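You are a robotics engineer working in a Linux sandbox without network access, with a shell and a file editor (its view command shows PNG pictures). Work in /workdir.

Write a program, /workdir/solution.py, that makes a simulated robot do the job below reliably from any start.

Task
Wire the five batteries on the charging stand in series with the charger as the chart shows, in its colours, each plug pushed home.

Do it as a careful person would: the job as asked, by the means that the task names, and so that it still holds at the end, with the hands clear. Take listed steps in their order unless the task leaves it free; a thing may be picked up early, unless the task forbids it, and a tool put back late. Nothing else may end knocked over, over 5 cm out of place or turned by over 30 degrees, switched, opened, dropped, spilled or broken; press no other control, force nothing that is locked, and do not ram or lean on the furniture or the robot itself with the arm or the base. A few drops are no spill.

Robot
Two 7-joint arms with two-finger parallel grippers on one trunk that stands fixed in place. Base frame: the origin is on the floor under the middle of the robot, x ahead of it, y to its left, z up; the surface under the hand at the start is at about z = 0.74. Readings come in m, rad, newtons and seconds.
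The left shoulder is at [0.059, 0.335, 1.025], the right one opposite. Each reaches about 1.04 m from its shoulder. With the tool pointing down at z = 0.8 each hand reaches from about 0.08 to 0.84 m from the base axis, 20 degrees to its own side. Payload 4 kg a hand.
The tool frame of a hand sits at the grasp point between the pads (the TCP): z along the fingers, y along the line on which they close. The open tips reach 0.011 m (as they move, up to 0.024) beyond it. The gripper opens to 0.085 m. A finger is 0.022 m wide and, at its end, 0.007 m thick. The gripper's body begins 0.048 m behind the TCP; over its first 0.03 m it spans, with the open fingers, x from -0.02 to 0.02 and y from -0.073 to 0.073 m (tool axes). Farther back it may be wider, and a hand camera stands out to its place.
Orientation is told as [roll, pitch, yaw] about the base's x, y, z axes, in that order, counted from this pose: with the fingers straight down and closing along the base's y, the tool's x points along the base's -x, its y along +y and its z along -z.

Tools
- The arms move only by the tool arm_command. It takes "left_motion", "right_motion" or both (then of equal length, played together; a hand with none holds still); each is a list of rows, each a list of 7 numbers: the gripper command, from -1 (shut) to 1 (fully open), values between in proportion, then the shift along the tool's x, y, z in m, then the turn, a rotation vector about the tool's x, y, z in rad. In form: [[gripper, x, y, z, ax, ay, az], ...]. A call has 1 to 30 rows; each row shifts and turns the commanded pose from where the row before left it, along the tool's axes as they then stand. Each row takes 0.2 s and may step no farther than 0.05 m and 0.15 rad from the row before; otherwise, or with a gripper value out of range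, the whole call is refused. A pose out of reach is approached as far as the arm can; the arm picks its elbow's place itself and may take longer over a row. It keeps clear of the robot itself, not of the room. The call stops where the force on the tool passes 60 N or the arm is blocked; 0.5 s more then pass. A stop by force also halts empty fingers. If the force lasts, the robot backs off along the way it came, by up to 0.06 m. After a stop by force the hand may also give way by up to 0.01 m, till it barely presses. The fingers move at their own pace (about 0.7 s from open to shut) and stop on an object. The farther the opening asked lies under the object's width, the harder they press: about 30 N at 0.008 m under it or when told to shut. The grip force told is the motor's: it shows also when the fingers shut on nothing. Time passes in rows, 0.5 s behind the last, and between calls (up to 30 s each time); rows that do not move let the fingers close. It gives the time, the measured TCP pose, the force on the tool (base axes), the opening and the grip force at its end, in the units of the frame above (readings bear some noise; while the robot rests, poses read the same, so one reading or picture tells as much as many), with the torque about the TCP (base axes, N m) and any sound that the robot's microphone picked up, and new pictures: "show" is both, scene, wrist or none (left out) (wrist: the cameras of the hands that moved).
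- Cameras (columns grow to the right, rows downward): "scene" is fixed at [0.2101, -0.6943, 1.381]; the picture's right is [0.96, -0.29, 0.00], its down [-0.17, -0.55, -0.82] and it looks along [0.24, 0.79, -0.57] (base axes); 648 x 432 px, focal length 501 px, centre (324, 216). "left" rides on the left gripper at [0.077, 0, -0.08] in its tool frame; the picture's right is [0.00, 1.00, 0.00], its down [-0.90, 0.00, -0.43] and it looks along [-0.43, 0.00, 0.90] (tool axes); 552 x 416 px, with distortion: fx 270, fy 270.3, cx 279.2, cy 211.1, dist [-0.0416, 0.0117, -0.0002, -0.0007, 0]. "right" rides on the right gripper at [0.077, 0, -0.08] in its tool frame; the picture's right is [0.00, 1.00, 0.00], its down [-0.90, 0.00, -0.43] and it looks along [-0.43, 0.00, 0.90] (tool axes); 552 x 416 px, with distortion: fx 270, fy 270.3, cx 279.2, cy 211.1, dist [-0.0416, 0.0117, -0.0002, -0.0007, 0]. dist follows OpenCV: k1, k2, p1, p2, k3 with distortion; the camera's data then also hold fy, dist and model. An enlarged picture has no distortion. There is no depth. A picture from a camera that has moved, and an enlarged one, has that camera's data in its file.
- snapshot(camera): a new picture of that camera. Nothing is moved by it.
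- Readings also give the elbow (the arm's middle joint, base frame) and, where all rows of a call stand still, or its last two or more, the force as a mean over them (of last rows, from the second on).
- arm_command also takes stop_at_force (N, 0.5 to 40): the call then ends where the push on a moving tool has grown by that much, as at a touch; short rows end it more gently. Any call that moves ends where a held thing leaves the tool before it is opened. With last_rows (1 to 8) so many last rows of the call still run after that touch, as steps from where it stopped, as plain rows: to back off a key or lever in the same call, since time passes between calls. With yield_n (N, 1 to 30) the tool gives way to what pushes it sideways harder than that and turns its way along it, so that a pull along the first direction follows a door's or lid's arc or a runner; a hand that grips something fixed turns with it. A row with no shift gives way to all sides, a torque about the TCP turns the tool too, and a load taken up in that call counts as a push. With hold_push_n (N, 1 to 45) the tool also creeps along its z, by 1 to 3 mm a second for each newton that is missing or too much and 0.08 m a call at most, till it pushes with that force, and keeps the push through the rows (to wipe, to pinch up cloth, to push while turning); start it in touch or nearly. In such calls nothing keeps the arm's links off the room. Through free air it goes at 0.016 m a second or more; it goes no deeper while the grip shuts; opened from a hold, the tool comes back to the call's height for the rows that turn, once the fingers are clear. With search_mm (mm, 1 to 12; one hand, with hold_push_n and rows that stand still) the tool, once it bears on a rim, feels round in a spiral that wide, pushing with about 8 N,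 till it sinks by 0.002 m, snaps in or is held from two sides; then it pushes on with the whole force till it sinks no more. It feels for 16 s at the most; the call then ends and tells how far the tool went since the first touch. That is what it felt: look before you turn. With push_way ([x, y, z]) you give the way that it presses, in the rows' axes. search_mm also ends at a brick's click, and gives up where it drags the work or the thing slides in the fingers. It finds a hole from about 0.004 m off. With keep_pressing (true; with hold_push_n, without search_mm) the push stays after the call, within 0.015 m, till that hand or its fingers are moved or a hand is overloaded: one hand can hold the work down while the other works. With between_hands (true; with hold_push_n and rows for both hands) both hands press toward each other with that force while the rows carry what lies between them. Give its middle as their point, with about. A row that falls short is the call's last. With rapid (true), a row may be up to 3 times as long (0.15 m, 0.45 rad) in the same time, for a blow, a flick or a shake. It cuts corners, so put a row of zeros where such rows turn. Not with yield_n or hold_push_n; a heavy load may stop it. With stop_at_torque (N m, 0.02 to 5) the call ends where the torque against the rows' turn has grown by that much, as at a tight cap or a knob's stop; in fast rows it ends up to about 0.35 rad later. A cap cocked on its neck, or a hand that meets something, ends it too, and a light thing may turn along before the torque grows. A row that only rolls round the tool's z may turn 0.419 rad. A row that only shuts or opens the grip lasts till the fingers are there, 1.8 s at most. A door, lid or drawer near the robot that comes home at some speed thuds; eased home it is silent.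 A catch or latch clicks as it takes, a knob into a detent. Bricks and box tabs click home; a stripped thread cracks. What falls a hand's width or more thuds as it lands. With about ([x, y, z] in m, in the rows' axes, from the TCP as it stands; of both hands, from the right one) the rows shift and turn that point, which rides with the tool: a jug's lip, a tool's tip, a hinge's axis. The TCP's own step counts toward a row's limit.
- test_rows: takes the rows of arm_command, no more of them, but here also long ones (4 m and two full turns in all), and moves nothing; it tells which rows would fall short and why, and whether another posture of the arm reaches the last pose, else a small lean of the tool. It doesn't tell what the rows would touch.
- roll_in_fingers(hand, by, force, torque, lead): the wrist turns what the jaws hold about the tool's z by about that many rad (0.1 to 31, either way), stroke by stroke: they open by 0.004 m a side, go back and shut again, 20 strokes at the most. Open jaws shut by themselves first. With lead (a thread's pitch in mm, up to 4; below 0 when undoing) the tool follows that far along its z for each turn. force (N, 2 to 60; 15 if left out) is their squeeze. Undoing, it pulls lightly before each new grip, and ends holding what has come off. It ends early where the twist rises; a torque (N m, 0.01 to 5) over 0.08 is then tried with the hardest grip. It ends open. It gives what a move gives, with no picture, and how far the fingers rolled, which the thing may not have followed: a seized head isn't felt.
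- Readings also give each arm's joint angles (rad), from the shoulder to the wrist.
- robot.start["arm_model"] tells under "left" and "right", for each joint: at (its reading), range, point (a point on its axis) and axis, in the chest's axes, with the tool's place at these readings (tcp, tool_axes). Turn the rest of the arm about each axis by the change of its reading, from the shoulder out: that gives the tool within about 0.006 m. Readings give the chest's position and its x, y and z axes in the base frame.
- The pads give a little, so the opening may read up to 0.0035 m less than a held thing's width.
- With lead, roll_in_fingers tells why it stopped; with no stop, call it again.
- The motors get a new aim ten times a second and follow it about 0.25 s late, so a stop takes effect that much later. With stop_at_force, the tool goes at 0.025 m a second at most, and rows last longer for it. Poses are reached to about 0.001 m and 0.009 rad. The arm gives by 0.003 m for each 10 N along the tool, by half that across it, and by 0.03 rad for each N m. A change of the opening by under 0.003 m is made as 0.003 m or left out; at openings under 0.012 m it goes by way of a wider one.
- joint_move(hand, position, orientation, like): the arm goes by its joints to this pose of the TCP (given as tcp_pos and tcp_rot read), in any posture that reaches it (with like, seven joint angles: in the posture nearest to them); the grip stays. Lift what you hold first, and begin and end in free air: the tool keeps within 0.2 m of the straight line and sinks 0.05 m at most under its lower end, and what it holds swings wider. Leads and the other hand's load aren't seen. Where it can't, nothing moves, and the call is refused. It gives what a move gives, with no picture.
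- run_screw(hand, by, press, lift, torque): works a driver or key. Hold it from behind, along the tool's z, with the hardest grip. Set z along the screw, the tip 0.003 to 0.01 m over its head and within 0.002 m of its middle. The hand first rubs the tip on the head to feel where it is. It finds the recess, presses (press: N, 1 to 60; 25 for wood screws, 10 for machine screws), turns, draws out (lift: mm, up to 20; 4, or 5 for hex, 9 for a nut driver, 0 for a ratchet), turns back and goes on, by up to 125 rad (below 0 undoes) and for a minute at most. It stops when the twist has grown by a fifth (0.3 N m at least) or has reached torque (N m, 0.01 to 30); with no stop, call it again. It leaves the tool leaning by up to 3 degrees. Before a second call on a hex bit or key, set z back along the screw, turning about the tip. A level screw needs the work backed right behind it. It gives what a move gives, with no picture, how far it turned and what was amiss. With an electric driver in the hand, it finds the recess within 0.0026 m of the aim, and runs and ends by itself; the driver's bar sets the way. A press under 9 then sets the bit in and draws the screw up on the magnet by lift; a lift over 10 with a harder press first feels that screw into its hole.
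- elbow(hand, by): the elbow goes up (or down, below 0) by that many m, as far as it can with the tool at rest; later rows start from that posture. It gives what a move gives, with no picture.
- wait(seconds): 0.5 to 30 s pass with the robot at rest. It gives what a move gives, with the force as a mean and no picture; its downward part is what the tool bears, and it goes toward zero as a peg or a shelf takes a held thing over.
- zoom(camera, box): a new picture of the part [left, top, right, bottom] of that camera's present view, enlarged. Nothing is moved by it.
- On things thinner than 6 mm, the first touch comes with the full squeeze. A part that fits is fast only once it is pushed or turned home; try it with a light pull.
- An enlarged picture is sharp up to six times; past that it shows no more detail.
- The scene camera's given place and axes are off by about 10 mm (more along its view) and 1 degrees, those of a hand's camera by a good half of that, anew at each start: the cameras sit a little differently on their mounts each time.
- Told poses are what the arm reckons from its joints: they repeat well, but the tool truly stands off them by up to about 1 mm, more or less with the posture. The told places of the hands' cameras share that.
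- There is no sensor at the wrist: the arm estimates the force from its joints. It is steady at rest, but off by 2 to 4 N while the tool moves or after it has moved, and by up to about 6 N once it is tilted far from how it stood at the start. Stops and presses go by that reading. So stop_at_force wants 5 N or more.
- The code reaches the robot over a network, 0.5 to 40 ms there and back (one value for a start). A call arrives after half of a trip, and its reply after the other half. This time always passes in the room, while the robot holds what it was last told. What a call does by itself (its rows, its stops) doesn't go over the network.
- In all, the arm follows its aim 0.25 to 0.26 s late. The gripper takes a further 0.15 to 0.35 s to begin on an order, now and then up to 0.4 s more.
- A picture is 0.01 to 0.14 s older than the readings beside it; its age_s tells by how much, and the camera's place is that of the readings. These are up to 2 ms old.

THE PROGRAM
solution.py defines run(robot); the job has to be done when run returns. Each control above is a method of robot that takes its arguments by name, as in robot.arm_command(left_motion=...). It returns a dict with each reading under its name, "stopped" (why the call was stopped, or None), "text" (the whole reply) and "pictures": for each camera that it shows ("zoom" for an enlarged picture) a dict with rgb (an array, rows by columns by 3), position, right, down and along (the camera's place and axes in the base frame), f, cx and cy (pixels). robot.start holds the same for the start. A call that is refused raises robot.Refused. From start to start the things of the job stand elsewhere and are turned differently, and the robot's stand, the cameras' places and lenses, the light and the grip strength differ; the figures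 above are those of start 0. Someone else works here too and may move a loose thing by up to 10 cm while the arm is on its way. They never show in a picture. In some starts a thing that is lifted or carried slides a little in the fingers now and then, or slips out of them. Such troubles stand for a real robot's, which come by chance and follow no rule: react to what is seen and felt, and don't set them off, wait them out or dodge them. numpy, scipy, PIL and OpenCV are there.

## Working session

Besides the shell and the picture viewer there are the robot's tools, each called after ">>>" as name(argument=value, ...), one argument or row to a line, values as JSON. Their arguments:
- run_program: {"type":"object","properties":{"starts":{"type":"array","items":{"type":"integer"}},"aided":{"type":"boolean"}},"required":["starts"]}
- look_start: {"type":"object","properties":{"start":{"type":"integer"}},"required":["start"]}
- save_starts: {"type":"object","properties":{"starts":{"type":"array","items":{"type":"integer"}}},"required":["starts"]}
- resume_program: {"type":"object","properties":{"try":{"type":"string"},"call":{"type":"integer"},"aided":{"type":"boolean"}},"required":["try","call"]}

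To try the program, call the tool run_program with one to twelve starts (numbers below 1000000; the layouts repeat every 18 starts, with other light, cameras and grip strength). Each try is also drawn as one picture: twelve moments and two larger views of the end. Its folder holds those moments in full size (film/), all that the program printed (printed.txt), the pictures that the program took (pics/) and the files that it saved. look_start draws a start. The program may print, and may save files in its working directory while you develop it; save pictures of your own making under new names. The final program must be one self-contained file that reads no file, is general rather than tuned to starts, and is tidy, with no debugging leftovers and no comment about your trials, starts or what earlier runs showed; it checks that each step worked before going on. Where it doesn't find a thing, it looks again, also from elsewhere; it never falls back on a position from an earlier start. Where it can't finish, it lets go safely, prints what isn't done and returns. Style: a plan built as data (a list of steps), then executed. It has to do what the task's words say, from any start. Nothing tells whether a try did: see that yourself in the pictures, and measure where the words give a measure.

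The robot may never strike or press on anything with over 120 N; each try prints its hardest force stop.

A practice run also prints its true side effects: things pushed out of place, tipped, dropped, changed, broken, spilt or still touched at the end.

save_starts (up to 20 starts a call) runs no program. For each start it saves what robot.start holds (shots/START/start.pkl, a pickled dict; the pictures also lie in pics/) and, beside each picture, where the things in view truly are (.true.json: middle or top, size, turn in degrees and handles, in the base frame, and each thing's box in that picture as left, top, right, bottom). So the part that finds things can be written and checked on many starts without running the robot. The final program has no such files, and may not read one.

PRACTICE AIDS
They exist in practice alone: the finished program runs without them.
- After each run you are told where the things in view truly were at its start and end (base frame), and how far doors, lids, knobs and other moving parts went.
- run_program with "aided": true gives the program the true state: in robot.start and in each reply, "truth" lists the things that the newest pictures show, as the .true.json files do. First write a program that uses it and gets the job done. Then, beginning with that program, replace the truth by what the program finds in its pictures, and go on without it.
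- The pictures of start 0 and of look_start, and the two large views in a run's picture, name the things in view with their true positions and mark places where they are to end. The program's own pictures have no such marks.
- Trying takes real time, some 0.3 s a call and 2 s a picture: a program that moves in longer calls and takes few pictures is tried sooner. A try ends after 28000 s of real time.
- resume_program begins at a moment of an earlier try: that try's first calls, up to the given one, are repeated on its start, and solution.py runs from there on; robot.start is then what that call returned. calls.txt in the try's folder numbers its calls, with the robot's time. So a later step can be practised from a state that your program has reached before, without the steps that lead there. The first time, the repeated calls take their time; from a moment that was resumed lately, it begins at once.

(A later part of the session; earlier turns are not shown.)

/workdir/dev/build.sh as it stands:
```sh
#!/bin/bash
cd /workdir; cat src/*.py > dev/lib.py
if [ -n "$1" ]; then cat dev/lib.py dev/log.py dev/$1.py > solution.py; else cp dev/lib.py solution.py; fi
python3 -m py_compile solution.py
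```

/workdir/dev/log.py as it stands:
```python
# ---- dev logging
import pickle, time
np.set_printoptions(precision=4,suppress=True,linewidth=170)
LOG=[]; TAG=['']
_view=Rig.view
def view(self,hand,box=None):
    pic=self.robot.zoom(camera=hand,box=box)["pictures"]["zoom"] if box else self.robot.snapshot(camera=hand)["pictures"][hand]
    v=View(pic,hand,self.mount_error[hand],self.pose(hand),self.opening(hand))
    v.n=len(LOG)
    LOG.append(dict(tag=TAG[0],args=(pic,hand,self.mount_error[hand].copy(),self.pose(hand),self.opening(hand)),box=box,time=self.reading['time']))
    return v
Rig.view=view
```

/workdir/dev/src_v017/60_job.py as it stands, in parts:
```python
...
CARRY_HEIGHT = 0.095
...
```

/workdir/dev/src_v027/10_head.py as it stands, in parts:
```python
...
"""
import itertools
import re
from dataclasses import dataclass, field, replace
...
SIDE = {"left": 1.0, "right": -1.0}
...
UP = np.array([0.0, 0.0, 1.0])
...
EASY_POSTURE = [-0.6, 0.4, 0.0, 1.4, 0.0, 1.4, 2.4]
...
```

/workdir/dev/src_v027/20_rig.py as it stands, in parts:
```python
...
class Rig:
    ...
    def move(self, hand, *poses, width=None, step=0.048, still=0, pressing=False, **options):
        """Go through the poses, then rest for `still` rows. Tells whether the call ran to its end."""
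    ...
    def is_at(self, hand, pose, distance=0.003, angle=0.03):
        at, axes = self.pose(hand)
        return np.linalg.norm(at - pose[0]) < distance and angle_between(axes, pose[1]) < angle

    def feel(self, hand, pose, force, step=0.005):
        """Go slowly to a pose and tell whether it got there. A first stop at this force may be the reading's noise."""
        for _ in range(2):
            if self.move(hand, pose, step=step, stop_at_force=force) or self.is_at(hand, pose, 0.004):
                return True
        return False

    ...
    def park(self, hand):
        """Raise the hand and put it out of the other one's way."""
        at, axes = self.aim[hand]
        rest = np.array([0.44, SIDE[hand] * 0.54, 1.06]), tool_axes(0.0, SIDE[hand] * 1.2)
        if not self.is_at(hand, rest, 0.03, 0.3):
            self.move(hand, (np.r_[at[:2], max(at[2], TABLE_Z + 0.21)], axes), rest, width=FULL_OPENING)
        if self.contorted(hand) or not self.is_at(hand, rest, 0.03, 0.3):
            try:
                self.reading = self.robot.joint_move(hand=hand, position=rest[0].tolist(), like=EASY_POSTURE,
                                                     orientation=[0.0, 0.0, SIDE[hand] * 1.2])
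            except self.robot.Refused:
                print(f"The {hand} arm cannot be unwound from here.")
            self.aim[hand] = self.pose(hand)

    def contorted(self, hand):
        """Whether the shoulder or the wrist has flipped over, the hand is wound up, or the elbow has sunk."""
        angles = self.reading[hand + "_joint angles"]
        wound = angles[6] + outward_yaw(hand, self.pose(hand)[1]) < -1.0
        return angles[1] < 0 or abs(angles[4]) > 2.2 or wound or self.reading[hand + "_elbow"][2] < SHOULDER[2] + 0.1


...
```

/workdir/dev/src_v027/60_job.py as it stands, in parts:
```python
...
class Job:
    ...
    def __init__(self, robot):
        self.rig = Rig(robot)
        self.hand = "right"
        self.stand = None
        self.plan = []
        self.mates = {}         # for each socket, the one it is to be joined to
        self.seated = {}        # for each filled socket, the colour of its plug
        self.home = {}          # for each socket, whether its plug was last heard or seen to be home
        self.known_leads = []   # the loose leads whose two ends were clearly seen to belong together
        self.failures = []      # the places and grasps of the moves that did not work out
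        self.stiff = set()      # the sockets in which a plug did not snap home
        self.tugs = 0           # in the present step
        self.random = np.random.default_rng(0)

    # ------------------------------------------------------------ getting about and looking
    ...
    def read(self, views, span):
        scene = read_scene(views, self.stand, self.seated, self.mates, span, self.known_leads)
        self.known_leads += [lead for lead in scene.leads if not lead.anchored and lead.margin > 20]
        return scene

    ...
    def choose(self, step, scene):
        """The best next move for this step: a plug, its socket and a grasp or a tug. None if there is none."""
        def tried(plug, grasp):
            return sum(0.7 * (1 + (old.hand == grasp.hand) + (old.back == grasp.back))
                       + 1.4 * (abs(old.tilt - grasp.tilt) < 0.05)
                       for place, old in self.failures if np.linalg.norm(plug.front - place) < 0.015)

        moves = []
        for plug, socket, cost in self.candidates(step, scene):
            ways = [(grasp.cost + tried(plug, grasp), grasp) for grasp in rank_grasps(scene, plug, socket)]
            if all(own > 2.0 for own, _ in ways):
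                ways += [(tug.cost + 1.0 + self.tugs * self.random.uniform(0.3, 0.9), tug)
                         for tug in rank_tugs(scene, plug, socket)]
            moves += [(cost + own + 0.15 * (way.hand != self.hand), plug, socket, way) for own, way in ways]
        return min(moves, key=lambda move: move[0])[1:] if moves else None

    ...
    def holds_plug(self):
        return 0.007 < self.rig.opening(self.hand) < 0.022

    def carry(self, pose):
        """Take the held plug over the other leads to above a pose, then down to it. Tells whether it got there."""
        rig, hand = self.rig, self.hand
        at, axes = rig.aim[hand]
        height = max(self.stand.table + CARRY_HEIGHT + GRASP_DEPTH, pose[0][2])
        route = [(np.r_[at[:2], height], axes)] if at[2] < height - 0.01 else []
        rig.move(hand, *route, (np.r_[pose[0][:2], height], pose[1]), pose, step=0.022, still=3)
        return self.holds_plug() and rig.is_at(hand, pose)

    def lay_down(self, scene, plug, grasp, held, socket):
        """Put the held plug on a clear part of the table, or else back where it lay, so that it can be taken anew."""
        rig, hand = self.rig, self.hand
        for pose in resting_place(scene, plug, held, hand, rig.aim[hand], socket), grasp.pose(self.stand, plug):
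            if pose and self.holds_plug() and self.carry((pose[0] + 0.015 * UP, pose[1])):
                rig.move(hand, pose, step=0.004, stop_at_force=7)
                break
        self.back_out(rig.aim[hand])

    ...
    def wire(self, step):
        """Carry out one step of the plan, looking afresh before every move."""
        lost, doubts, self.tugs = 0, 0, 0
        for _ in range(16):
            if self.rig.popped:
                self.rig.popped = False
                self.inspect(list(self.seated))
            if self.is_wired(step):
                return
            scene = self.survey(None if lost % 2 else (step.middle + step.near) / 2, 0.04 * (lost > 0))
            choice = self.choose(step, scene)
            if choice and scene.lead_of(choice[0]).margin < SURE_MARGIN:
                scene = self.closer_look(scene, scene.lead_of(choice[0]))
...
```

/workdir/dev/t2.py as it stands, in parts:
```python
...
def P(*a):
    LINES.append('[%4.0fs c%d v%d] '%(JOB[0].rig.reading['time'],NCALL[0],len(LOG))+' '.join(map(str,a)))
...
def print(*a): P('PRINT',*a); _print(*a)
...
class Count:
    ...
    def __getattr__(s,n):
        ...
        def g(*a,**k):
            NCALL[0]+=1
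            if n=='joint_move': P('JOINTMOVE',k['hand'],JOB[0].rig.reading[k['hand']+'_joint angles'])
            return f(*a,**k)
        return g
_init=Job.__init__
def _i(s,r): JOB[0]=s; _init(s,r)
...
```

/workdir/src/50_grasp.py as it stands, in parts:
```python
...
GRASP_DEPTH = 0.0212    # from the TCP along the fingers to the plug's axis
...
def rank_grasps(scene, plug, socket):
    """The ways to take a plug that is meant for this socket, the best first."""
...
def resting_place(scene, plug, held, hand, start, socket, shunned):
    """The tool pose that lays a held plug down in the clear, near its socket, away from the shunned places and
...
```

View /workdir/pics/m.png

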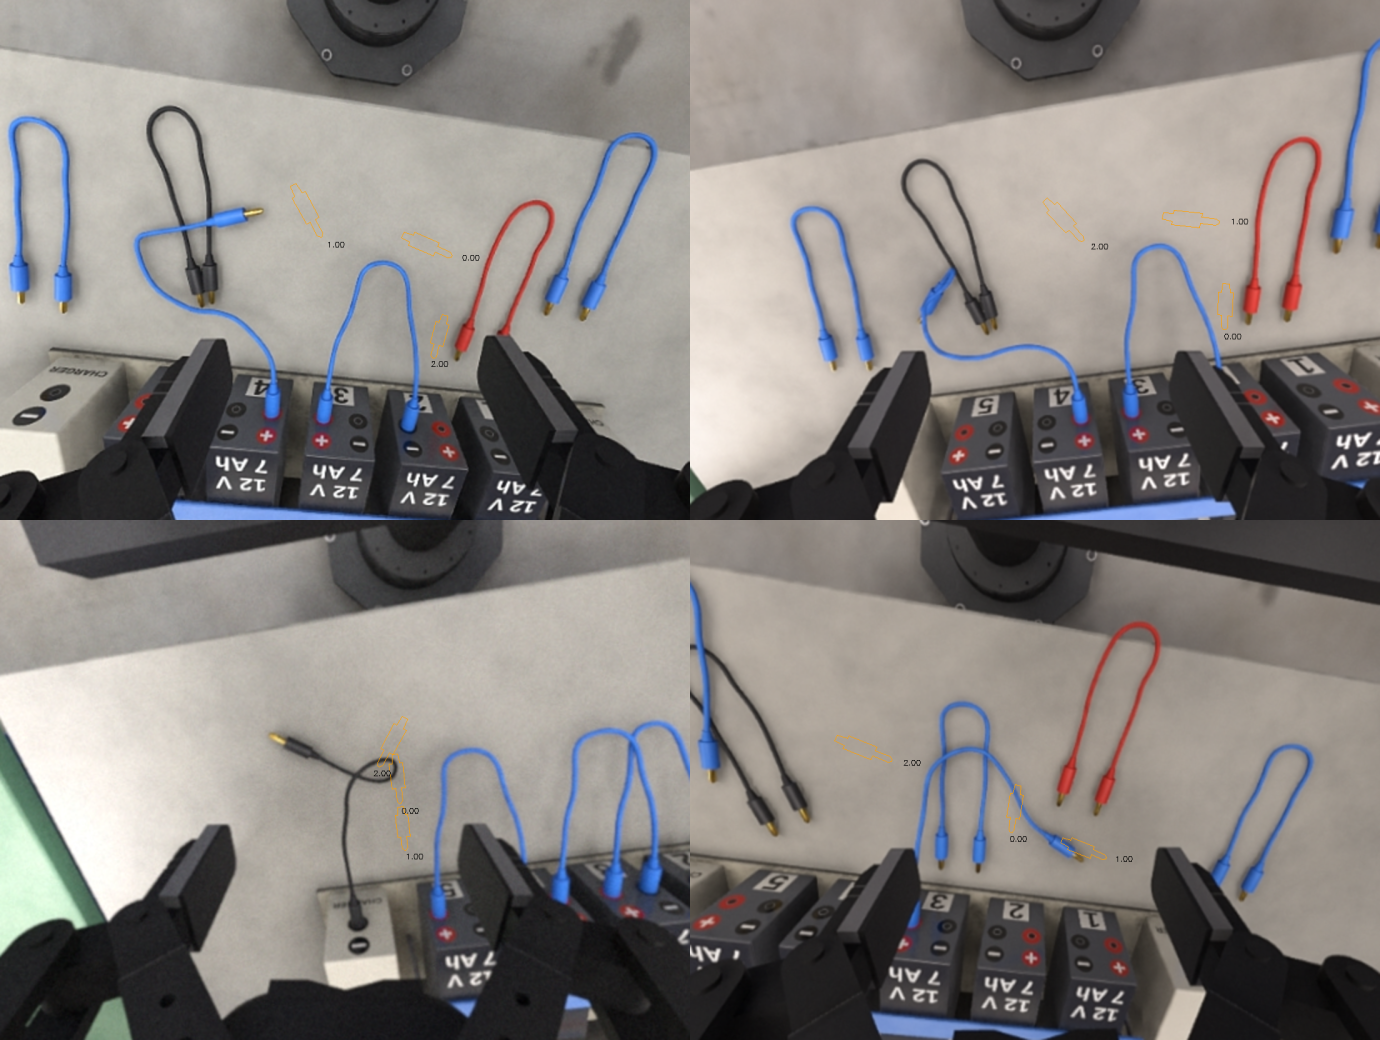

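```bash
cd /workdir && python3 - <<'E'
p='/workdir/src/60_job.py'; s=open(p).read()
s=s.replace("""        self.tugs = 0           # in the present step
""","""        self.tugs = 0           # in the present step
        self.laid = []          # the places where a plug was laid down in the present step
""")
s=s.replace("""            ways = [(grasp.cost + tried(plug, grasp), grasp) for grasp in rank_grasps(scene, plug, socket)]
""","""            ways = [(grasp.cost + tried(plug, grasp) + 0.5 * len(self.laid) * (not grasp.direct), grasp)
                    for grasp in rank_grasps(scene, plug, socket)]
""")
s=s.replace("""        \"\"\"Take the held plug over the other leads to above a pose, then down to it. Tells whether it got there.\"\"\"
        rig, hand = self.rig, self.hand
        at, axes = rig.aim[hand]
        height = max(self.stand.table + CARRY_HEIGHT + GRASP_DEPTH, pose[0][2])
        route = [(np.r_[at[:2], height], axes)] if at[2] < height - 0.01 else []
        rig.move(hand, *route, (np.r_[pose[0][:2], height], pose[1]), pose, step=0.022, still=3)
        return self.holds_plug() and rig.is_at(hand, pose)
""","""        \"\"\"Take the held plug over the other leads to above a pose, then down to it, unless its cable holds it back.
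        Tells whether it got there.\"\"\"
        rig, hand = self.rig, self.hand
        at, axes = rig.aim[hand]
        height = max(self.stand.table + CARRY_HEIGHT + GRASP_DEPTH, pose[0][2])
        route = [(np.r_[at[:2], height], axes)] if at[2] < height - 0.01 else []
        route += [(np.r_[pose[0][:2], height], pose[1]), pose]
        if not all(rig.feel(hand, place, 14) for place in route):
            return False
        rig.move(hand, pose, still=1)
        return self.holds_plug() and rig.is_at(hand, pose)
""")
s=s.replace("""        for pose in resting_place(scene, plug, held, hand, rig.aim[hand], socket), grasp.pose(self.stand, plug):
            if pose and self.holds_plug() and self.carry((pose[0] + 0.015 * UP, pose[1])):
                rig.move(hand, pose, step=0.004, stop_at_force=7)
                break
""","""        clear = resting_place(scene, plug, held, hand, rig.aim[hand], socket, self.laid)
        for pose in clear, grasp.pose(self.stand, plug):
            if pose and self.holds_plug():
                self.laid.append(pose[0])
                if self.carry((pose[0] + 0.015 * UP, pose[1])):
                    rig.move(hand, pose, step=0.004, stop_at_force=7)
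                    break
""")
s=s.replace("""        lost, doubts, self.tugs = 0, 0, 0
        for _ in range(16):
""","""        lost, doubts, self.tugs, self.laid = 0, 0, 0, []
        for _ in range(24):
""")
open(p,'w').write(s)
p='/workdir/src/20_rig.py'; s=open(p).read()
s=s.replace("""        if self.contorted(hand) or not self.is_at(hand, rest, 0.03, 0.3):
            try:
                self.reading = self.robot.joint_move(hand=hand, position=rest[0].tolist(), like=EASY_POSTURE,
                                                     orientation=[0.0, 0.0, SIDE[hand] * 1.2])
            except self.robot.Refused:
                print(f"The {hand} arm cannot be unwound from here.")
            self.aim[hand] = self.pose(hand)
""","""        for rise in (0.0, 0.02, -0.02, 0.01):
            if self.is_at(hand, rest, 0.03, 0.3) and not self.contorted(hand):
                return
            with contextlib.suppress(self.robot.Refused):
                self.reading = self.robot.joint_move(hand=hand, position=(rest[0] + rise * UP).tolist(),
                                                     orientation=[0.0, 0.0, SIDE[hand] * 1.2], like=EASY_POSTURE)
            self.aim[hand] = self.pose(hand)
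""")
s=s.replace('''"""Raise the hand and put it out of the other one's way."""''','''"""Raise the hand, put it out of the other one's way and unwind the arm if it needs that."""''')
open(p,'w').write(s)
p='/workdir/src/10_head.py'; s=open(p).read()
s=s.replace("import itertools\n","import contextlib\nimport itertools\n")
open(p,'w').write(s)
p='/workdir/dev/t2.py'; s=open(p).read()
s=s.replace("""            return f(*a,**k)
        return g
_init""","""            try: return f(*a,**k)
            except s.Refused as e: P('JOINTMOVE refused',str(e)[:200]); raise
        return g
_init""")
open(p,'w').write(s)
E
grep -n "feel(self" -A8 src/20_rig.py; cat dev/t3.py
```

```text
100:    def feel(self, hand, pose, force, step=0.005):
101-        """Go slowly to a pose and tell whether it got there. A first stop at this force may be the reading's noise."""
102-        for _ in range(2):
103-            if self.move(hand, pose, step=step, stop_at_force=force) or self.is_at(hand, pose, 0.004):
104-                return True
105-        return False
106-
107-    def view(self, hand, box=None):
108-        """A picture of the hand's camera, or an enlarged one of this box in it."""
import traceback
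def _f(p): return '%s%s(%.3f,%.3f,%.3f y%d p%d s%.2f)'%(p.colour[:3],'',*p.front,np.degrees(p.yaw),np.degrees(p.pitch),p.score) if p.socket is None else '@%d'%p.socket
EX={'scenes':[],'held':[],'gaps':[],'joints':[]}; JOB=[None]; LINES=[]; NCALL=[0]
def P(*a):
    LINES.append('[%4.0fs c%d v%d] '%(JOB[0].rig.reading['time'],NCALL[0],len(LOG))+' '.join(map(str,a)))
_print=print
def print(*a): P('PRINT',*a); _print(*a)
def wrapf(owner,name,before=None,after=None):
    f=owner[name] if isinstance(owner,dict) else getattr(owner,name)
    def g(*a,**k):
        if before: before(*a,**k)
        t=time.process_time(); r=f(*a,**k)
        if after: after(r,time.process_time()-t,*a,**k)
        return r
    owner.__setitem__(name,g) if isinstance(owner,dict) else setattr(owner,name,g)
G=globals()
def _scene(r,t,views,stand,seated,mates,span,earlier=()):
    EX['scenes'].append(dict(views=[v.n for v in views],seated=dict(seated),span=span,mates=mates,earlier=[[(p.colour,p.front,p.way) for p in l.plugs] for l in earlier]))
    P('scene%d'%(len(EX['scenes'])-1),'%.1fs'%t,' | '.join(_f(l.plugs[0])+'-'+_f(l.plugs[1])+' m%.0f'%l.margin for l in r.leads if any(p.socket is None for p in l.plugs)),'LONE',[_f(p) for p in r.plugs if not r.lead_of(p)])
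wrapf(G,'read_scene',after=_scene)
wrapf(G,'share_out',after=lambda r,t,plan,sc:P('plan',[(s.colour,s.sockets,round(s.near,2)) for s in plan]))
wrapf(G,'find_stand',after=lambda r,t,rig:(EX.update(stand=(r.middle,r.yaw,r.plus),mount=rig.mount_error),P('stand',r.middle,round(r.yaw,4))))
wrapf(G,'socket_gap',after=lambda r,t,v,stand,c,k:(EX['gaps'].append(([v.n],c,k)),P('gap',k,c,r if r is None else round(r*1e3,1))))
def _choice(r,t,s,step,sc):
    if r is None: return P('CHOICE none')
    p,k,g=r; cov=sc.covered_to(p)
    if isinstance(g,Tug): P('TUG %.1fs'%t,_f(p),'->',k,g.hand,'cov',cov,'pinch',g.pose[0],'pull',g.pull,'yaw %.2f cost %.2f'%(outward_yaw(g.hand,g.pose[1]),g.cost))
    else: P('MOVE %.1fs'%t,_f(p),'->',k,g.hand,'cov',cov,'tilt %.2f back %.3f w %.3f sh %.4f rev %d dir %d cost %.2f'%(g.tilt,g.back,g.width,g.shift,g.reverse,g.direct,g.cost),'' if g.draw is None else 'DRAW %s'%g.draw[:2])
wrapf(Job,'choose',after=_choice)
wrapf(Job,'spot_again',after=lambda r,t,s,p:P('again',np.round((r.front-p.front)*1e3,1),'%.2f %.2f'%(r.yaw-p.yaw,r.score)))
wrapf(Job,'insert',after=lambda r,t,*a:P('inserted snap',r))
wrapf(Job,'press_home',after=lambda r,t,s,k,g,l:P('PRESSED',k,len(l)))
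wrapf(Job,'lay_down',after=lambda r,t,*a:P('LAID'))
def _mv(r,t,s,h,*poses,**k):
    off=poses and not s.is_at(h,poses[-1])
    EX['joints'].append((NCALL[0],h,s.reading[h+'_joint angles'],s.reading[h+'_elbow'],s.pose(h),strain(h,s.pose(h))))
    if k.get('pressing') or not r or off or s.heard or k.get('width')==0 or 'hold_push_n' in k:
        P('  mv' if k.get('pressing') or k.get('width')==0 else '  ODD',h[0],'err',np.round((s.pose(h)[0]-(poses[-1][0] if poses else s.aim[h][0]))*1e3,1),'F',s.force(h),'op',s.opening(h),'gf',s.reading[h+'_grasp_force'],(s.reading['stopped'] or '')[:70],s.heard,s.reading[h+'_joint angles'] if off and not k.get('pressing') else '')
    if 'search_mm' in k: P('SEARCH',s.reading['text'][:400].replace('\n',' / '))
wrapf(Rig,'move',after=_mv)
class Count:
    def __init__(s,r): s._r=r; s.start=r.start; s.Refused=r.Refused
    def __getattr__(s,n):
        f=getattr(s._r,n)
        def g(*a,**k):
            NCALL[0]+=1
            if n=='joint_move': P('JOINTMOVE',k['hand'],JOB[0].rig.reading[k['hand']+'_joint angles'])
            return f(*a,**k)
        return g
_init=Job.__init__
def _i(s,r): JOB[0]=s; _init(s,r)
Job.__init__=_i
MAIN=[run]
def run(robot):
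    t=time.time()
    try: MAIN[0](Count(robot))
    except Exception: P(traceback.format_exc()); _print(traceback.format_exc()[-600:])
    finally:
        P('real',round(time.time()-t)); _print('real',round(time.time()-t))
        open('log.txt','w').write('\n'.join(LINES)+'\n'); pickle.dump((LOG,EX),open('log.pkl','wb'))
# ---- fault injection
FR=np.random.default_rng(int(time.time()*1e3)%2**31)
_take,_insert,_push,_carry=Job.take,Job.insert,Job.push,Job.carry
FLAG={}
def take(s,plug,grasp):
    if FR.random()<0.06:
        P('PRINT inject moved'); plug=Plug(plug.colour,plug.front+heading(FR.uniform(0,6.28))*FR.uniform(0.006,0.04),plug.way,plug.score)
    held=_take(s,plug,grasp)
    if FR.random()<0.25:
        d=FR.uniform(-1,1,3)*[0.005,0,0.003]; a=FR.uniform(-0.12,0.12)
        P('PRINT inject slide',d,round(a,3))
        c=held.front-0.017*held.way; R=turn([0,a,0]); held=Plug(held.colour,c+d+R@(held.front-c),R@held.way,held.score)
    return held
def insert(s,held,socket):
    u=FR.random(); FLAG.clear()
    if u<0.07: FLAG['slip']=1
    elif u<0.13: FLAG['soft']=1; s.stiff.add(socket)
    elif u<0.19: FLAG['pop']=1
    return _insert(s,held,socket)
def carry(s,pose):
    if FLAG.pop('slip',0):
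        P('PRINT inject slip'); rig,h=s.rig,s.hand; at,ax=rig.aim[h]; f=FR.uniform(0,0.8)
        rig.move(h,(np.r_[(at+f*(pose[0]-at))[:2]-[0.02*f,0],at[2]],ax),step=0.02); rig.move(h,width=0.026); rig.move(h,width=0.0)
    return _carry(s,pose)
def push(s,held,hole,force,idle,leans):
    if FLAG.pop('soft',0): P('PRINT inject soft'); s.rig.move(s.hand,s.rig.pose(s.hand),pressing=True); return False
    r=_push(s,held,hole,force,idle,leans)
    if FLAG.pop('pop',0):
        d=FR.choice([0.007,0.009,0.012,0.04]); P('PRINT inject pop',d); at,ax=s.rig.aim[s.hand]; s.rig.move(s.hand,(at-d*s.stand.inward,ax),step=0.005)
    return r
Job.take,Job.insert,Job.push,Job.carry=take,insert,push,carry
# ---- line coverage
import sys
COV=set()
def _line(code,n):
    if code.co_filename.endswith('solution.py'): COV.add(n)
    return sys.monitoring.DISABLE
sys.monitoring.use_tool_id(1,'cov'); sys.monitoring.register_callback(1,sys.monitoring.events.LINE,_line); sys.monitoring.set_events(1,sys.monitoring.events.LINE)
EX['cov']=COV
```

```bash
cd /workdir && dev/build.sh t2 && python3 -c "print([s%18 for s in [30091,31009,31027,31014,31036,31052,31074,31096,31115,31136,31155,31175]])"
```

```text
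[13, 13, 13, 0, 4, 2, 6, 10, 11, 14, 15, 17]
```

>>> run_program(
  starts=[30091,31009,31027,31014,31036,31052,31074,31096,31115,31136,31155,31175],
)

```text
start 30091: the program ran to its end; ended at 895 s after 503 calls; force stops 0; side effects: none; picture: runs/028_start30091/film.png
truly, at the start (base frame, m): red lead middle [0.469, 0.147, 0.743]; red plug middle [0.567, 0.161, 0.747], turned -94.0 degrees; red plug middle [0.564, 0.119, 0.747], turned -94.0 degrees; blue lead middle [0.397, 0.225, 0.743]; blue plug middle [0.495, 0.243, 0.747], turned -92.0 degrees; blue plug middle [0.494, 0.201, 0.747], turned -92.0 degrees; blue lead middle [0.471, -0.012, 0.745]; blue plug middle [0.555, 0.049, 0.747], turned -65.0 degrees; blue plug middle [0.564, 0.008, 0.747], turned -63.0 degrees; blue lead middle [0.455, -0.065, 0.745]; blue plug middle [0.552, -0.049, 0.747], turned -91.0 degrees; blue plug middle [0.553, -0.079, 0.747], turned -88.0 degrees; blue lead middle [0.458, -0.318, 0.743]; blue plug middle [0.558, -0.311, 0.747], turned -98.0 degrees; blue plug middle [0.552, -0.352, 0.747], turned -98.0 degrees; black lead middle [0.433, -0.176, 0.743]
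truly, at the end (base frame, m): blue lead middle [0.534, 0.121, 0.787]; blue plug middle [0.63, 0.148, 0.802], turned -90.0 degrees; blue plug middle [0.63, 0.096, 0.802], turned -90.0 degrees; blue lead middle [0.536, 0.014, 0.785]; blue plug middle [0.63, 0.06, 0.802], turned -90.0 degrees; blue plug middle [0.63, -0.028, 0.802], turned -90.0 degrees; blue lead middle [0.535, -0.034, 0.788]; blue plug middle [0.63, 0.008, 0.802], turned -90.0 degrees; blue plug middle [0.63, -0.08, 0.802], turned -90.0 degrees; blue lead middle [0.535, -0.159, 0.785]; blue plug middle [0.63, -0.116, 0.802], turned -90.0 degrees; blue plug middle [0.63, -0.204, 0.802], turned -90.0 degrees; black lead middle [0.537, -0.228, 0.786]; black plug middle [0.63, -0.168, 0.802], turned -90.0 degrees; black plug middle [0.63, -0.29, 0.802], turned -89.0 degrees; small plate group middle [0.54, -0.89, 0.8], turned -90.0 degrees
All twelve plugs are home, wired as the chart shows.
real 1171

start 31009: the program ran to its end; ended at 862 s after 514 calls; force stops 0; side effects: none; picture: runs/028_start31009/film.png
truly, at the start (base frame, m): red lead middle [0.469, 0.147, 0.743]; red plug middle [0.567, 0.161, 0.747], turned -94.0 degrees; red plug middle [0.564, 0.119, 0.747], turned -94.0 degrees; blue lead middle [0.397, 0.225, 0.743]; blue plug middle [0.495, 0.243, 0.747], turned -92.0 degrees; blue plug middle [0.494, 0.201, 0.747], turned -92.0 degrees; blue lead middle [0.471, -0.012, 0.745]; blue plug middle [0.555, 0.049, 0.747], turned -65.0 degrees; blue plug middle [0.564, 0.008, 0.747], turned -63.0 degrees; blue lead middle [0.455, -0.065, 0.745]; blue plug middle [0.552, -0.049, 0.747], turned -91.0 degrees; blue plug middle [0.553, -0.079, 0.747],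 turned -88.0 degrees; blue lead middle [0.458, -0.318, 0.743]; blue plug middle [0.558, -0.311, 0.747], turned -98.0 degrees; blue plug middle [0.552, -0.352, 0.747], turned -98.0 degrees; black lead middle [0.433, -0.176, 0.743]
truly, at the end (base frame, m): red lead middle [0.535, 0.225, 0.788]; red plug middle [0.63, 0.27, 0.802], turned -90.0 degrees; red plug middle [0.63, 0.184, 0.802], turned -90.0 degrees; blue lead middle [0.536, 0.121, 0.781]; blue plug middle [0.63, 0.148, 0.802], turned -90.0 degrees; blue plug middle [0.63, 0.096, 0.802], turned -90.0 degrees; blue lead middle [0.536, 0.015, 0.785]; blue plug middle [0.63, 0.06, 0.802], turned -90.0 degrees; blue plug middle [0.63, -0.028, 0.802], turned -90.0 degrees; blue lead middle [0.536, -0.03, 0.785]; blue plug middle [0.63, 0.008, 0.802], turned -90.0 degrees; blue plug middle [0.63, -0.08, 0.802], turned -90.0 degrees; blue lead middle [0.535, -0.159, 0.786]; blue plug middle [0.63, -0.116, 0.802], turned -90.0 degrees; blue plug middle [0.63, -0.204, 0.802], turned -90.0 degrees; black lead middle [0.537, -0.227, 0.787]
The blue plug for minus of battery 3: something is in the way of the fingers. Looking again.
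All twelve plugs are home, wired as the chart shows.
real 1150

start 31027: the program ran to its end; ended at 758 s after 451 calls; force stops 0; side effects: none; picture: runs/028_start31027/film.png
truly, at the start (base frame, m): red lead middle [0.469, 0.147, 0.743]; red plug middle [0.568, 0.16, 0.747], turned -94.0 degrees; red plug middle [0.565, 0.119, 0.747], turned -94.0 degrees; blue lead middle [0.397, 0.225, 0.743]; blue plug middle [0.495, 0.243, 0.747], turned -92.0 degrees; blue plug middle [0.494, 0.201, 0.747], turned -92.0 degrees; blue lead middle [0.471, -0.012, 0.745]; blue plug middle [0.555, 0.049, 0.747], turned -65.0 degrees; blue plug middle [0.564, 0.008, 0.747], turned -63.0 degrees; blue lead middle [0.455, -0.065, 0.745]; blue plug middle [0.552, -0.049, 0.747], turned -91.0 degrees; blue plug middle [0.553, -0.079, 0.747], turned -88.0 degrees; blue lead middle [0.458, -0.318, 0.743]; blue plug middle [0.558, -0.311, 0.747], turned -98.0 degrees; blue plug middle [0.552, -0.353, 0.747], turned -98.0 degrees; black lead middle [0.433, -0.176, 0.743]
truly, at the end (base frame, m): red lead middle [0.548, 0.225, 0.783]; red plug middle [0.63, 0.27, 0.802], turned -90.0 degrees; red plug middle [0.63, 0.184, 0.802], turned -91.0 degrees; blue lead middle [0.536, 0.121, 0.78]; blue plug middle [0.63, 0.148, 0.802], turned -90.0 degrees; blue plug middle [0.63, 0.096, 0.802], turned -90.0 degrees; blue lead middle [0.536, 0.013, 0.785]; blue plug middle [0.63, 0.06, 0.802], turned -90.0 degrees; blue plug middle [0.63, -0.028, 0.802], turned -90.0 degrees; blue lead middle [0.537, -0.023, 0.79]; blue plug middle [0.63, 0.008, 0.802], turned -90.0 degrees; blue plug middle [0.63, -0.08, 0.802], turned -89.0 degrees; blue lead middle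 [0.535, -0.159, 0.787]; blue plug middle [0.63, -0.116, 0.802], turned -90.0 degrees; blue plug middle [0.63, -0.204, 0.802], turned -90.0 degrees; black lead middle [0.537, -0.227, 0.788]
All twelve plugs are home, wired as the chart shows.
real 1065

start 31014: the program ran to its end; ended at 677 s after 437 calls; force stops 0; side effects: none; picture: runs/028_start31014/film.png
truly, at the start (base frame, m): red lead middle [0.326, 0.207, 0.743]; red plug middle [0.419, 0.239, 0.747], turned -81.0 degrees; red plug middle [0.424, 0.21, 0.747], turned -77.0 degrees; blue lead middle [0.262, 0.2, 0.745]; blue plug middle [0.344, 0.258, 0.747], turned -66.0 degrees; blue plug middle [0.362, 0.211, 0.747], turned -73.0 degrees; blue lead middle [0.392, 0.082, 0.743]; blue plug middle [0.491, 0.098, 0.747], turned -93.0 degrees; blue plug middle [0.488, 0.056, 0.747], turned -93.0 degrees; blue lead middle [0.319, -0.042, 0.743]; blue plug middle [0.408, 0.003, 0.747], turned -74.0 degrees; blue plug middle [0.419, -0.038, 0.747], turned -78.0 degrees; blue lead middle [0.318, -0.215, 0.743]; blue plug middle [0.418, -0.219, 0.747], turned -105.0 degrees; blue plug middle [0.407, -0.26, 0.747], turned -105.0 degrees; black lead middle [0.29, -0.159, 0.746]
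truly, at the end (base frame, m): red lead middle [0.435, 0.278, 0.787]; red plug middle [0.53, 0.32, 0.802], turned -90.0 degrees; red plug middle [0.53, 0.234, 0.802], turned -90.0 degrees; blue lead middle [0.434, 0.17, 0.788]; blue plug middle [0.53, 0.198, 0.802], turned -89.0 degrees; blue plug middle [0.53, 0.146, 0.802], turned -90.0 degrees; blue lead middle [0.435, 0.065, 0.786]; blue plug middle [0.53, 0.11, 0.802], turned -90.0 degrees; blue plug middle [0.53, 0.022, 0.802], turned -90.0 degrees; blue lead middle [0.435, 0.015, 0.788]; blue plug middle [0.53, 0.058, 0.802], turned -90.0 degrees; blue plug middle [0.53, -0.03, 0.802], turned -90.0 degrees; blue lead middle [0.435, -0.109, 0.787]; blue plug middle [0.53, -0.066, 0.802], turned -90.0 degrees; blue plug middle [0.53, -0.154, 0.802], turned -90.0 degrees; black lead middle [0.488, -0.155, 0.841]
All twelve plugs are home, wired as the chart shows.
real 942

start 31036: the program ran to its end; ended at 805 s after 468 calls; force stops 0; side effects: none; picture: runs/028_start31036/film.png
truly, at the start (base frame, m): red lead middle [0.292, 0.191, 0.743]; red plug middle [0.391, 0.2, 0.747], turned -97.0 degrees; red plug middle [0.386, 0.158, 0.747], turned -97.0 degrees; blue lead middle [0.377, 0.384, 0.743]; blue plug middle [0.476, 0.397, 0.747], turned -95.0 degrees; blue plug middle [0.472, 0.355, 0.747], turned -95.0 degrees; blue lead middle [0.38, 0.14, 0.744]; blue plug middle [0.464, 0.183, 0.747], turned -67.0 degrees; blue plug middle [0.48, 0.145, 0.747], turned -67.0 degrees; blue lead middle [0.386, 0.052, 0.743]; blue plug middle [0.483, 0.077, 0.747], turned -88.0 degrees; blue plug middle [0.484, 0.035, 0.747], turned -88.0 degrees; blue lead middle [0.313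, -0.211, 0.745]; blue plug middle [0.413, -0.2, 0.747], turned -95.0 degrees; blue plug middle [0.408, -0.243, 0.747], turned -97.0 degrees; black lead middle [0.37, -0.178, 0.743]
truly, at the end (base frame, m): red lead middle [0.448, 0.275, 0.783]; red plug middle [0.53, 0.32, 0.802], turned -90.0 degrees; red plug middle [0.53, 0.234, 0.802], turned -90.0 degrees; blue lead middle [0.434, 0.171, 0.788]; blue plug middle [0.53, 0.198, 0.802], turned -90.0 degrees; blue plug middle [0.53, 0.146, 0.802], turned -90.0 degrees; blue lead middle [0.437, 0.075, 0.785]; blue plug middle [0.53, 0.11, 0.802], turned -90.0 degrees; blue plug middle [0.53, 0.022, 0.802], turned -90.0 degrees; blue lead middle [0.435, 0.015, 0.788]; blue plug middle [0.53, 0.058, 0.802], turned -90.0 degrees; blue plug middle [0.53, -0.03, 0.802], turned -90.0 degrees; blue lead middle [0.435, -0.109, 0.786]; blue plug middle [0.53, -0.066, 0.802], turned -90.0 degrees; blue plug middle [0.53, -0.154, 0.802], turned -90.0 degrees; black lead middle [0.437, -0.177, 0.789]
All twelve plugs are home, wired as the chart shows.
real 1093

start 31052: the program ran to its end; ended at 947 s after 493 calls; force stops 0; side effects: none; picture: runs/028_start31052/film.png
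truly, at the start (base frame, m): red lead middle [0.365, 0.01, 0.743]; red plug middle [0.454, 0.054, 0.747], turned -76.0 degrees; red plug middle [0.464, 0.013, 0.747], turned -76.0 degrees; blue lead middle [0.413, 0.177, 0.743]; blue plug middle [0.509, 0.149, 0.747], turned -119.0 degrees; blue plug middle [0.488, 0.112, 0.747], turned -119.0 degrees; blue lead middle [0.364, -0.08, 0.746]; blue plug middle [0.443, -0.034, 0.749], turned 130.0 degrees; blue plug middle [0.46, -0.059, 0.747], turned 96.0 degrees; blue lead middle [0.424, -0.146, 0.743]; blue plug middle [0.524, -0.149, 0.747], turned -101.0 degrees; blue plug middle [0.514, -0.188, 0.747], turned -104.0 degrees; blue lead middle [0.36, -0.404, 0.746]; blue plug middle [0.456, -0.407, 0.747], turned 95.0 degrees; blue plug middle [0.449, -0.435, 0.749], turned 61.0 degrees; black lead middle [0.417, -0.294, 0.743]
truly, at the end (base frame, m): red lead middle [0.485, 0.128, 0.788]; red plug middle [0.58, 0.17, 0.802], turned -90.0 degrees; red plug middle [0.58, 0.084, 0.802], turned -91.0 degrees; blue lead middle [0.484, 0.02, 0.786]; blue plug middle [0.58, 0.048, 0.802], turned -90.0 degrees; blue plug middle [0.58, -0.004, 0.802], turned -90.0 degrees; blue lead middle [0.488, -0.095, 0.794]; blue plug middle [0.58, -0.128, 0.802], turned 90.0 degrees; blue plug middle [0.58, -0.04, 0.802], turned 90.0 degrees; blue lead middle [0.485, -0.135, 0.789]; blue plug middle [0.58, -0.092, 0.802], turned -90.0 degrees; blue plug middle [0.58, -0.18, 0.802], turned -90.0 degrees; blue lead middle [0.495, -0.264, 0.797]; blue plug middle [0.58, -0.304, 0.802], turned -90.0 degrees; blue plug middle [0.58, -0.216, 0.802], turned 90.0 degrees; black lead middle [0.487, -0.327, 0.79]
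The blue plug for plus of battery 3: something is in the way of the fingers. Looking again.
All twelve plugs are home, wired as the chart shows.
real 1282

start 31074: the program ran to its end; ended at 652 s after 421 calls; force stops 0; side effects: none; picture: runs/028_start31074/film.png
truly, at the start (base frame, m): red lead middle [0.44, 0.098, 0.743]; red plug middle [0.538, 0.126, 0.747], turned -82.0 degrees; red plug middle [0.535, 0.088, 0.747], turned -83.0 degrees; blue lead middle [0.477, 0.305, 0.743]; blue plug middle [0.577, 0.297, 0.747], turned -107.0 degrees; blue plug middle [0.565, 0.257, 0.747], turned -107.0 degrees; blue lead middle [0.406, -0.004, 0.747]; blue plug middle [0.5, 0.006, 0.747], turned 102.0 degrees; blue plug middle [0.496, -0.039, 0.748], turned 62.0 degrees; blue lead middle [0.435, -0.177, 0.745]; blue plug middle [0.514, -0.118, 0.747], turned -65.0 degrees; blue plug middle [0.531, -0.151, 0.747], turned -66.0 degrees; blue lead middle [0.47, -0.296, 0.743]; blue plug middle [0.569, -0.278, 0.747], turned -92.0 degrees; blue plug middle [0.567, -0.32, 0.747], turned -92.0 degrees; black lead middle [0.454, -0.222, 0.743]
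truly, at the end (base frame, m): red lead middle [0.535, 0.177, 0.786]; red plug middle [0.63, 0.22, 0.802], turned -90.0 degrees; red plug middle [0.63, 0.134, 0.802], turned -90.0 degrees; blue lead middle [0.534, 0.071, 0.787]; blue plug middle [0.63, 0.098, 0.802], turned -90.0 degrees; blue plug middle [0.63, 0.046, 0.802], turned -90.0 degrees; blue lead middle [0.536, -0.035, 0.79]; blue plug middle [0.63, -0.078, 0.802], turned 90.0 degrees; blue plug middle [0.63, 0.01, 0.802], turned 90.0 degrees; blue lead middle [0.535, -0.085, 0.789]; blue plug middle [0.63, -0.042, 0.802], turned -90.0 degrees; blue plug middle [0.63, -0.13, 0.802], turned -90.0 degrees; blue lead middle [0.536, -0.209, 0.783]; blue plug middle [0.63, -0.166, 0.802], turned -90.0 degrees; blue plug middle [0.63, -0.254, 0.802], turned -90.0 degrees; black lead middle [0.538, -0.278, 0.786]
All twelve plugs are home, wired as the chart shows.
real 932

start 31096: the program ran to its end; ended at 714 s after 444 calls; force stops 0; side effects: none; picture: runs/028_start31096/film.png
truly, at the start (base frame, m): red lead middle [0.491, 0.087, 0.743]; red plug middle [0.59, 0.098, 0.747], turned -96.0 degrees; red plug middle [0.586, 0.057, 0.747], turned -96.0 degrees; blue lead middle [0.426, 0.206, 0.743]; blue plug middle [0.52, 0.239, 0.747], turned -83.0 degrees; blue plug middle [0.526, 0.198, 0.747], turned -83.0 degrees; blue lead middle [0.438, -0.037, 0.743]; blue plug middle [0.536, -0.016, 0.747], turned -91.0 degrees; blue plug middle [0.535, -0.058, 0.747], turned -91.0 degrees; blue lead middle [0.482, -0.144, 0.743]; blue plug middle [0.573, -0.118, 0.747], turned -76.0 degrees; blue plug middle [0.583, -0.158, 0.747], turned -76.0 degrees; blue lead middle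 [0.444, -0.268, 0.743]; blue plug middle [0.542, -0.287, 0.747], turned -114.0 degrees; blue plug middle [0.525, -0.326, 0.747], turned -114.0 degrees; black lead middle [0.38, -0.179, 0.743]
truly, at the end (base frame, m): blue lead middle [0.534, 0.071, 0.788]; blue plug middle [0.63, 0.098, 0.802], turned -90.0 degrees; blue plug middle [0.63, 0.046, 0.802], turned -90.0 degrees; blue lead middle [0.535, -0.032, 0.787]; blue plug middle [0.63, 0.01, 0.802], turned -90.0 degrees; blue plug middle [0.63, -0.078, 0.802], turned -90.0 degrees; blue lead middle [0.536, -0.075, 0.789]; blue plug middle [0.63, -0.042, 0.802], turned -90.0 degrees; blue plug middle [0.63, -0.13, 0.802], turned -90.0 degrees; blue lead middle [0.536, -0.211, 0.785]; blue plug middle [0.63, -0.166, 0.802], turned -90.0 degrees; blue plug middle [0.63, -0.254, 0.802], turned -90.0 degrees; black lead middle [0.552, -0.273, 0.793]; black plug middle [0.63, -0.218, 0.802], turned -90.0 degrees; black plug middle [0.63, -0.34, 0.802], turned -90.0 degrees
All twelve plugs are home, wired as the chart shows.
real 991

start 31115: the program ran to its end; ended at 654 s after 422 calls; force stops 0; side effects: none; picture: runs/028_start31115/film.png
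truly, at the start (base frame, m): red lead middle [0.401, 0.199, 0.743]; red plug middle [0.5, 0.195, 0.747], turned -104.0 degrees; red plug middle [0.49, 0.154, 0.747], turned -104.0 degrees; blue lead middle [0.449, 0.365, 0.743]; blue plug middle [0.544, 0.332, 0.747], turned -121.0 degrees; blue plug middle [0.522, 0.296, 0.747], turned -121.0 degrees; blue lead middle [0.381, 0.056, 0.743]; blue plug middle [0.477, 0.081, 0.747], turned -88.0 degrees; blue plug middle [0.479, 0.039, 0.747], turned -88.0 degrees; blue lead middle [0.424, -0.051, 0.743]; blue plug middle [0.524, -0.045, 0.747], turned -99.0 degrees; blue plug middle [0.518, -0.087, 0.747], turned -99.0 degrees; blue lead middle [0.428, -0.326, 0.743]; blue plug middle [0.523, -0.294, 0.747], turned -84.0 degrees; blue plug middle [0.527, -0.336, 0.747], turned -84.0 degrees; black lead middle [0.346, -0.15, 0.743]
truly, at the end (base frame, m): red lead middle [0.485, 0.228, 0.787]; red plug middle [0.58, 0.27, 0.802], turned -90.0 degrees; red plug middle [0.58, 0.184, 0.802], turned -91.0 degrees; blue lead middle [0.484, 0.121, 0.786]; blue plug middle [0.58, 0.148, 0.802], turned -91.0 degrees; blue plug middle [0.58, 0.096, 0.802], turned -90.0 degrees; blue lead middle [0.488, 0.015, 0.778]; blue plug middle [0.58, 0.06, 0.802], turned -90.0 degrees; blue plug middle [0.58, -0.028, 0.802], turned -90.0 degrees; blue lead middle [0.485, -0.035, 0.786]; blue plug middle [0.58, 0.008, 0.802], turned -90.0 degrees; blue plug middle [0.58, -0.08, 0.802], turned -91.0 degrees; blue lead middle [0.485, -0.16, 0.787]; blue plug middle [0.58, -0.116, 0.802], turned -90.0 degrees; blue plug middle [0.58, -0.204, 0.802], turned -90.0 degrees; black lead middle [0.486, -0.225, 0.798]
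All twelve plugs are home, wired as the chart shows.
real 909

start 31136: the program ran to its end; ended at 1329 s after 690 calls; force stops 0; side effects: none; picture: runs/028_start31136/film.png
truly, at the start (base frame, m): red lead middle [0.485, 0.185, 0.743]; red plug middle [0.574, 0.229, 0.747], turned -76.0 degrees; red plug middle [0.584, 0.189, 0.747], turned -76.0 degrees; blue lead middle [0.42, 0.352, 0.743]; blue plug middle [0.52, 0.357, 0.747], turned -99.0 degrees; blue plug middle [0.513, 0.316, 0.747], turned -99.0 degrees; blue lead middle [0.446, 0.042, 0.747]; blue plug middle [0.52, 0.113, 0.747], turned -55.0 degrees; blue plug middle [0.542, 0.066, 0.748], turned -64.0 degrees; blue lead middle [0.439, 0.033, 0.743]; blue plug middle [0.539, 0.02, 0.747], turned -109.0 degrees; blue plug middle [0.522, -0.022, 0.747], turned -111.0 degrees; blue lead middle [0.433, -0.237, 0.743]; blue plug middle [0.532, -0.221, 0.747], turned -93.0 degrees; blue plug middle [0.53, -0.263, 0.747], turned -93.0 degrees; black lead middle [0.405, -0.143, 0.743]
truly, at the end (base frame, m): red lead middle [0.535, 0.278, 0.786]; red plug middle [0.63, 0.32, 0.802], turned -90.0 degrees; blue lead middle [0.534, 0.17, 0.786]; blue plug middle [0.63, 0.198, 0.802], turned -91.0 degrees; blue plug middle [0.63, 0.146, 0.802], turned -90.0 degrees; blue lead middle [0.536, 0.064, 0.782]; blue plug middle [0.63, 0.11, 0.802], turned -90.0 degrees; blue plug middle [0.63, 0.022, 0.802], turned -90.0 degrees; blue lead middle [0.582, 0.029, 0.84]; blue plug middle [0.63, 0.058, 0.802], turned 89.0 degrees; blue plug middle [0.63, -0.03, 0.802], turned -90.0 degrees; blue lead middle [0.535, -0.11, 0.786]; blue plug middle [0.63, -0.066, 0.802],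 turned -90.0 degrees; blue plug middle [0.63, -0.154, 0.802], turned -89.0 degrees; black lead middle [0.537, -0.178, 0.787]; black plug middle [0.63, -0.118, 0.802], turned -90.0 degrees
The blue plug for minus of battery 3: the plug did not snap home. Looking again.
The blue plug for minus of battery 3: the plug did not come up freely with the fingers. Looking again.
All twelve plugs are home, wired as the chart shows.
real 1626

start 31155: the program ran to its end; ended at 705 s after 440 calls; force stops 0; side effects: none; picture: runs/028_start31155/film.png
truly, at the start (base frame, m): red lead middle [0.341, 0.154, 0.743]; red plug middle [0.44, 0.139, 0.747], turned -111.0 degrees; red plug middle [0.425, 0.1, 0.747], turned -111.0 degrees; blue lead middle [0.316, 0.22, 0.743]; blue plug middle [0.416, 0.23, 0.747], turned -96.0 degrees; blue plug middle [0.411, 0.188, 0.747], turned -96.0 degrees; blue lead middle [0.313, -0.017, 0.743]; blue plug middle [0.413, -0.009, 0.747], turned -98.0 degrees; blue plug middle [0.407, -0.051, 0.747], turned -98.0 degrees; blue lead middle [0.38, -0.138, 0.745]; blue plug middle [0.474, -0.106, 0.747], turned -87.0 degrees; blue plug middle [0.477, -0.148, 0.747], turned -87.0 degrees; blue lead middle [0.334, -0.385, 0.743]; blue plug middle [0.414, -0.326, 0.747], turned -66.0 degrees; blue plug middle [0.431, -0.364, 0.747], turned -66.0 degrees; black lead middle [0.28, -0.138, 0.743]
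truly, at the end (base frame, m): red lead middle [0.435, 0.178, 0.787]; red plug middle [0.53, 0.22, 0.802], turned -90.0 degrees; red plug middle [0.53, 0.134, 0.802], turned -91.0 degrees; blue lead middle [0.434, 0.071, 0.788]; blue plug middle [0.53, 0.098, 0.802], turned -90.0 degrees; blue plug middle [0.53, 0.046, 0.802], turned -90.0 degrees; blue lead middle [0.435, -0.035, 0.787]; blue plug middle [0.53, 0.01, 0.802], turned -90.0 degrees; blue plug middle [0.53, -0.078, 0.802], turned -90.0 degrees; blue lead middle [0.435, -0.088, 0.788]; blue plug middle [0.53, -0.042, 0.802], turned -90.0 degrees; blue plug middle [0.53, -0.13, 0.802], turned -91.0 degrees; blue lead middle [0.435, -0.209, 0.787]; blue plug middle [0.53, -0.166, 0.802], turned -90.0 degrees; blue plug middle [0.53, -0.254, 0.802], turned -90.0 degrees; black lead middle [0.439, -0.272, 0.789]
All twelve plugs are home, wired as the chart shows.
real 964

start 31175: the program ran to its end; ended at 689 s after 432 calls; force stops 0; side effects: none; picture: runs/028_start31175/film.png
truly, at the start (base frame, m): red lead middle [0.344, 0.103, 0.743]; red plug middle [0.441, 0.125, 0.747], turned -89.0 degrees; red plug middle [0.442, 0.083, 0.747], turned -89.0 degrees; blue lead middle [0.344, 0.207, 0.743]; blue plug middle [0.432, 0.254, 0.747], turned -74.0 degrees; blue plug middle [0.443, 0.214, 0.747], turned -74.0 degrees; blue lead middle [0.367, 0.007, 0.743]; blue plug middle [0.465, 0.026, 0.747], turned -92.0 degrees; blue plug middle [0.464, -0.016, 0.747], turned -92.0 degrees; blue lead middle [0.379, -0.133, 0.743]; blue plug middle [0.479, -0.124, 0.747], turned -97.0 degrees; blue plug middle [0.473, -0.166, 0.747], turned -97.0 degrees; blue lead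 middle [0.34, -0.368, 0.743]; blue plug middle [0.438, -0.35, 0.747], turned -92.0 degrees; blue plug middle [0.437, -0.392, 0.747], turned -92.0 degrees; black lead middle [0.379, -0.262, 0.743]
truly, at the end (base frame, m): red lead middle [0.435, 0.178, 0.787]; red plug middle [0.53, 0.22, 0.802], turned -90.0 degrees; red plug middle [0.53, 0.134, 0.802], turned -90.0 degrees; blue lead middle [0.434, 0.07, 0.788]; blue plug middle [0.53, 0.098, 0.802], turned -90.0 degrees; blue plug middle [0.53, 0.046, 0.802], turned -90.0 degrees; blue lead middle [0.436, -0.036, 0.785]; blue plug middle [0.53, 0.01, 0.802], turned -90.0 degrees; blue plug middle [0.53, -0.078, 0.802], turned -90.0 degrees; blue lead middle [0.435, -0.085, 0.788]; blue plug middle [0.53, -0.042, 0.802], turned -90.0 degrees; blue plug middle [0.53, -0.13, 0.802], turned -91.0 degrees; blue lead middle [0.436, -0.208, 0.782]; blue plug middle [0.53, -0.166, 0.802], turned -90.0 degrees; blue plug middle [0.53, -0.254, 0.802], turned -90.0 degrees; black lead middle [0.439, -0.272, 0.788]
All twelve plugs are home, wired as the chart shows.
real 978
```

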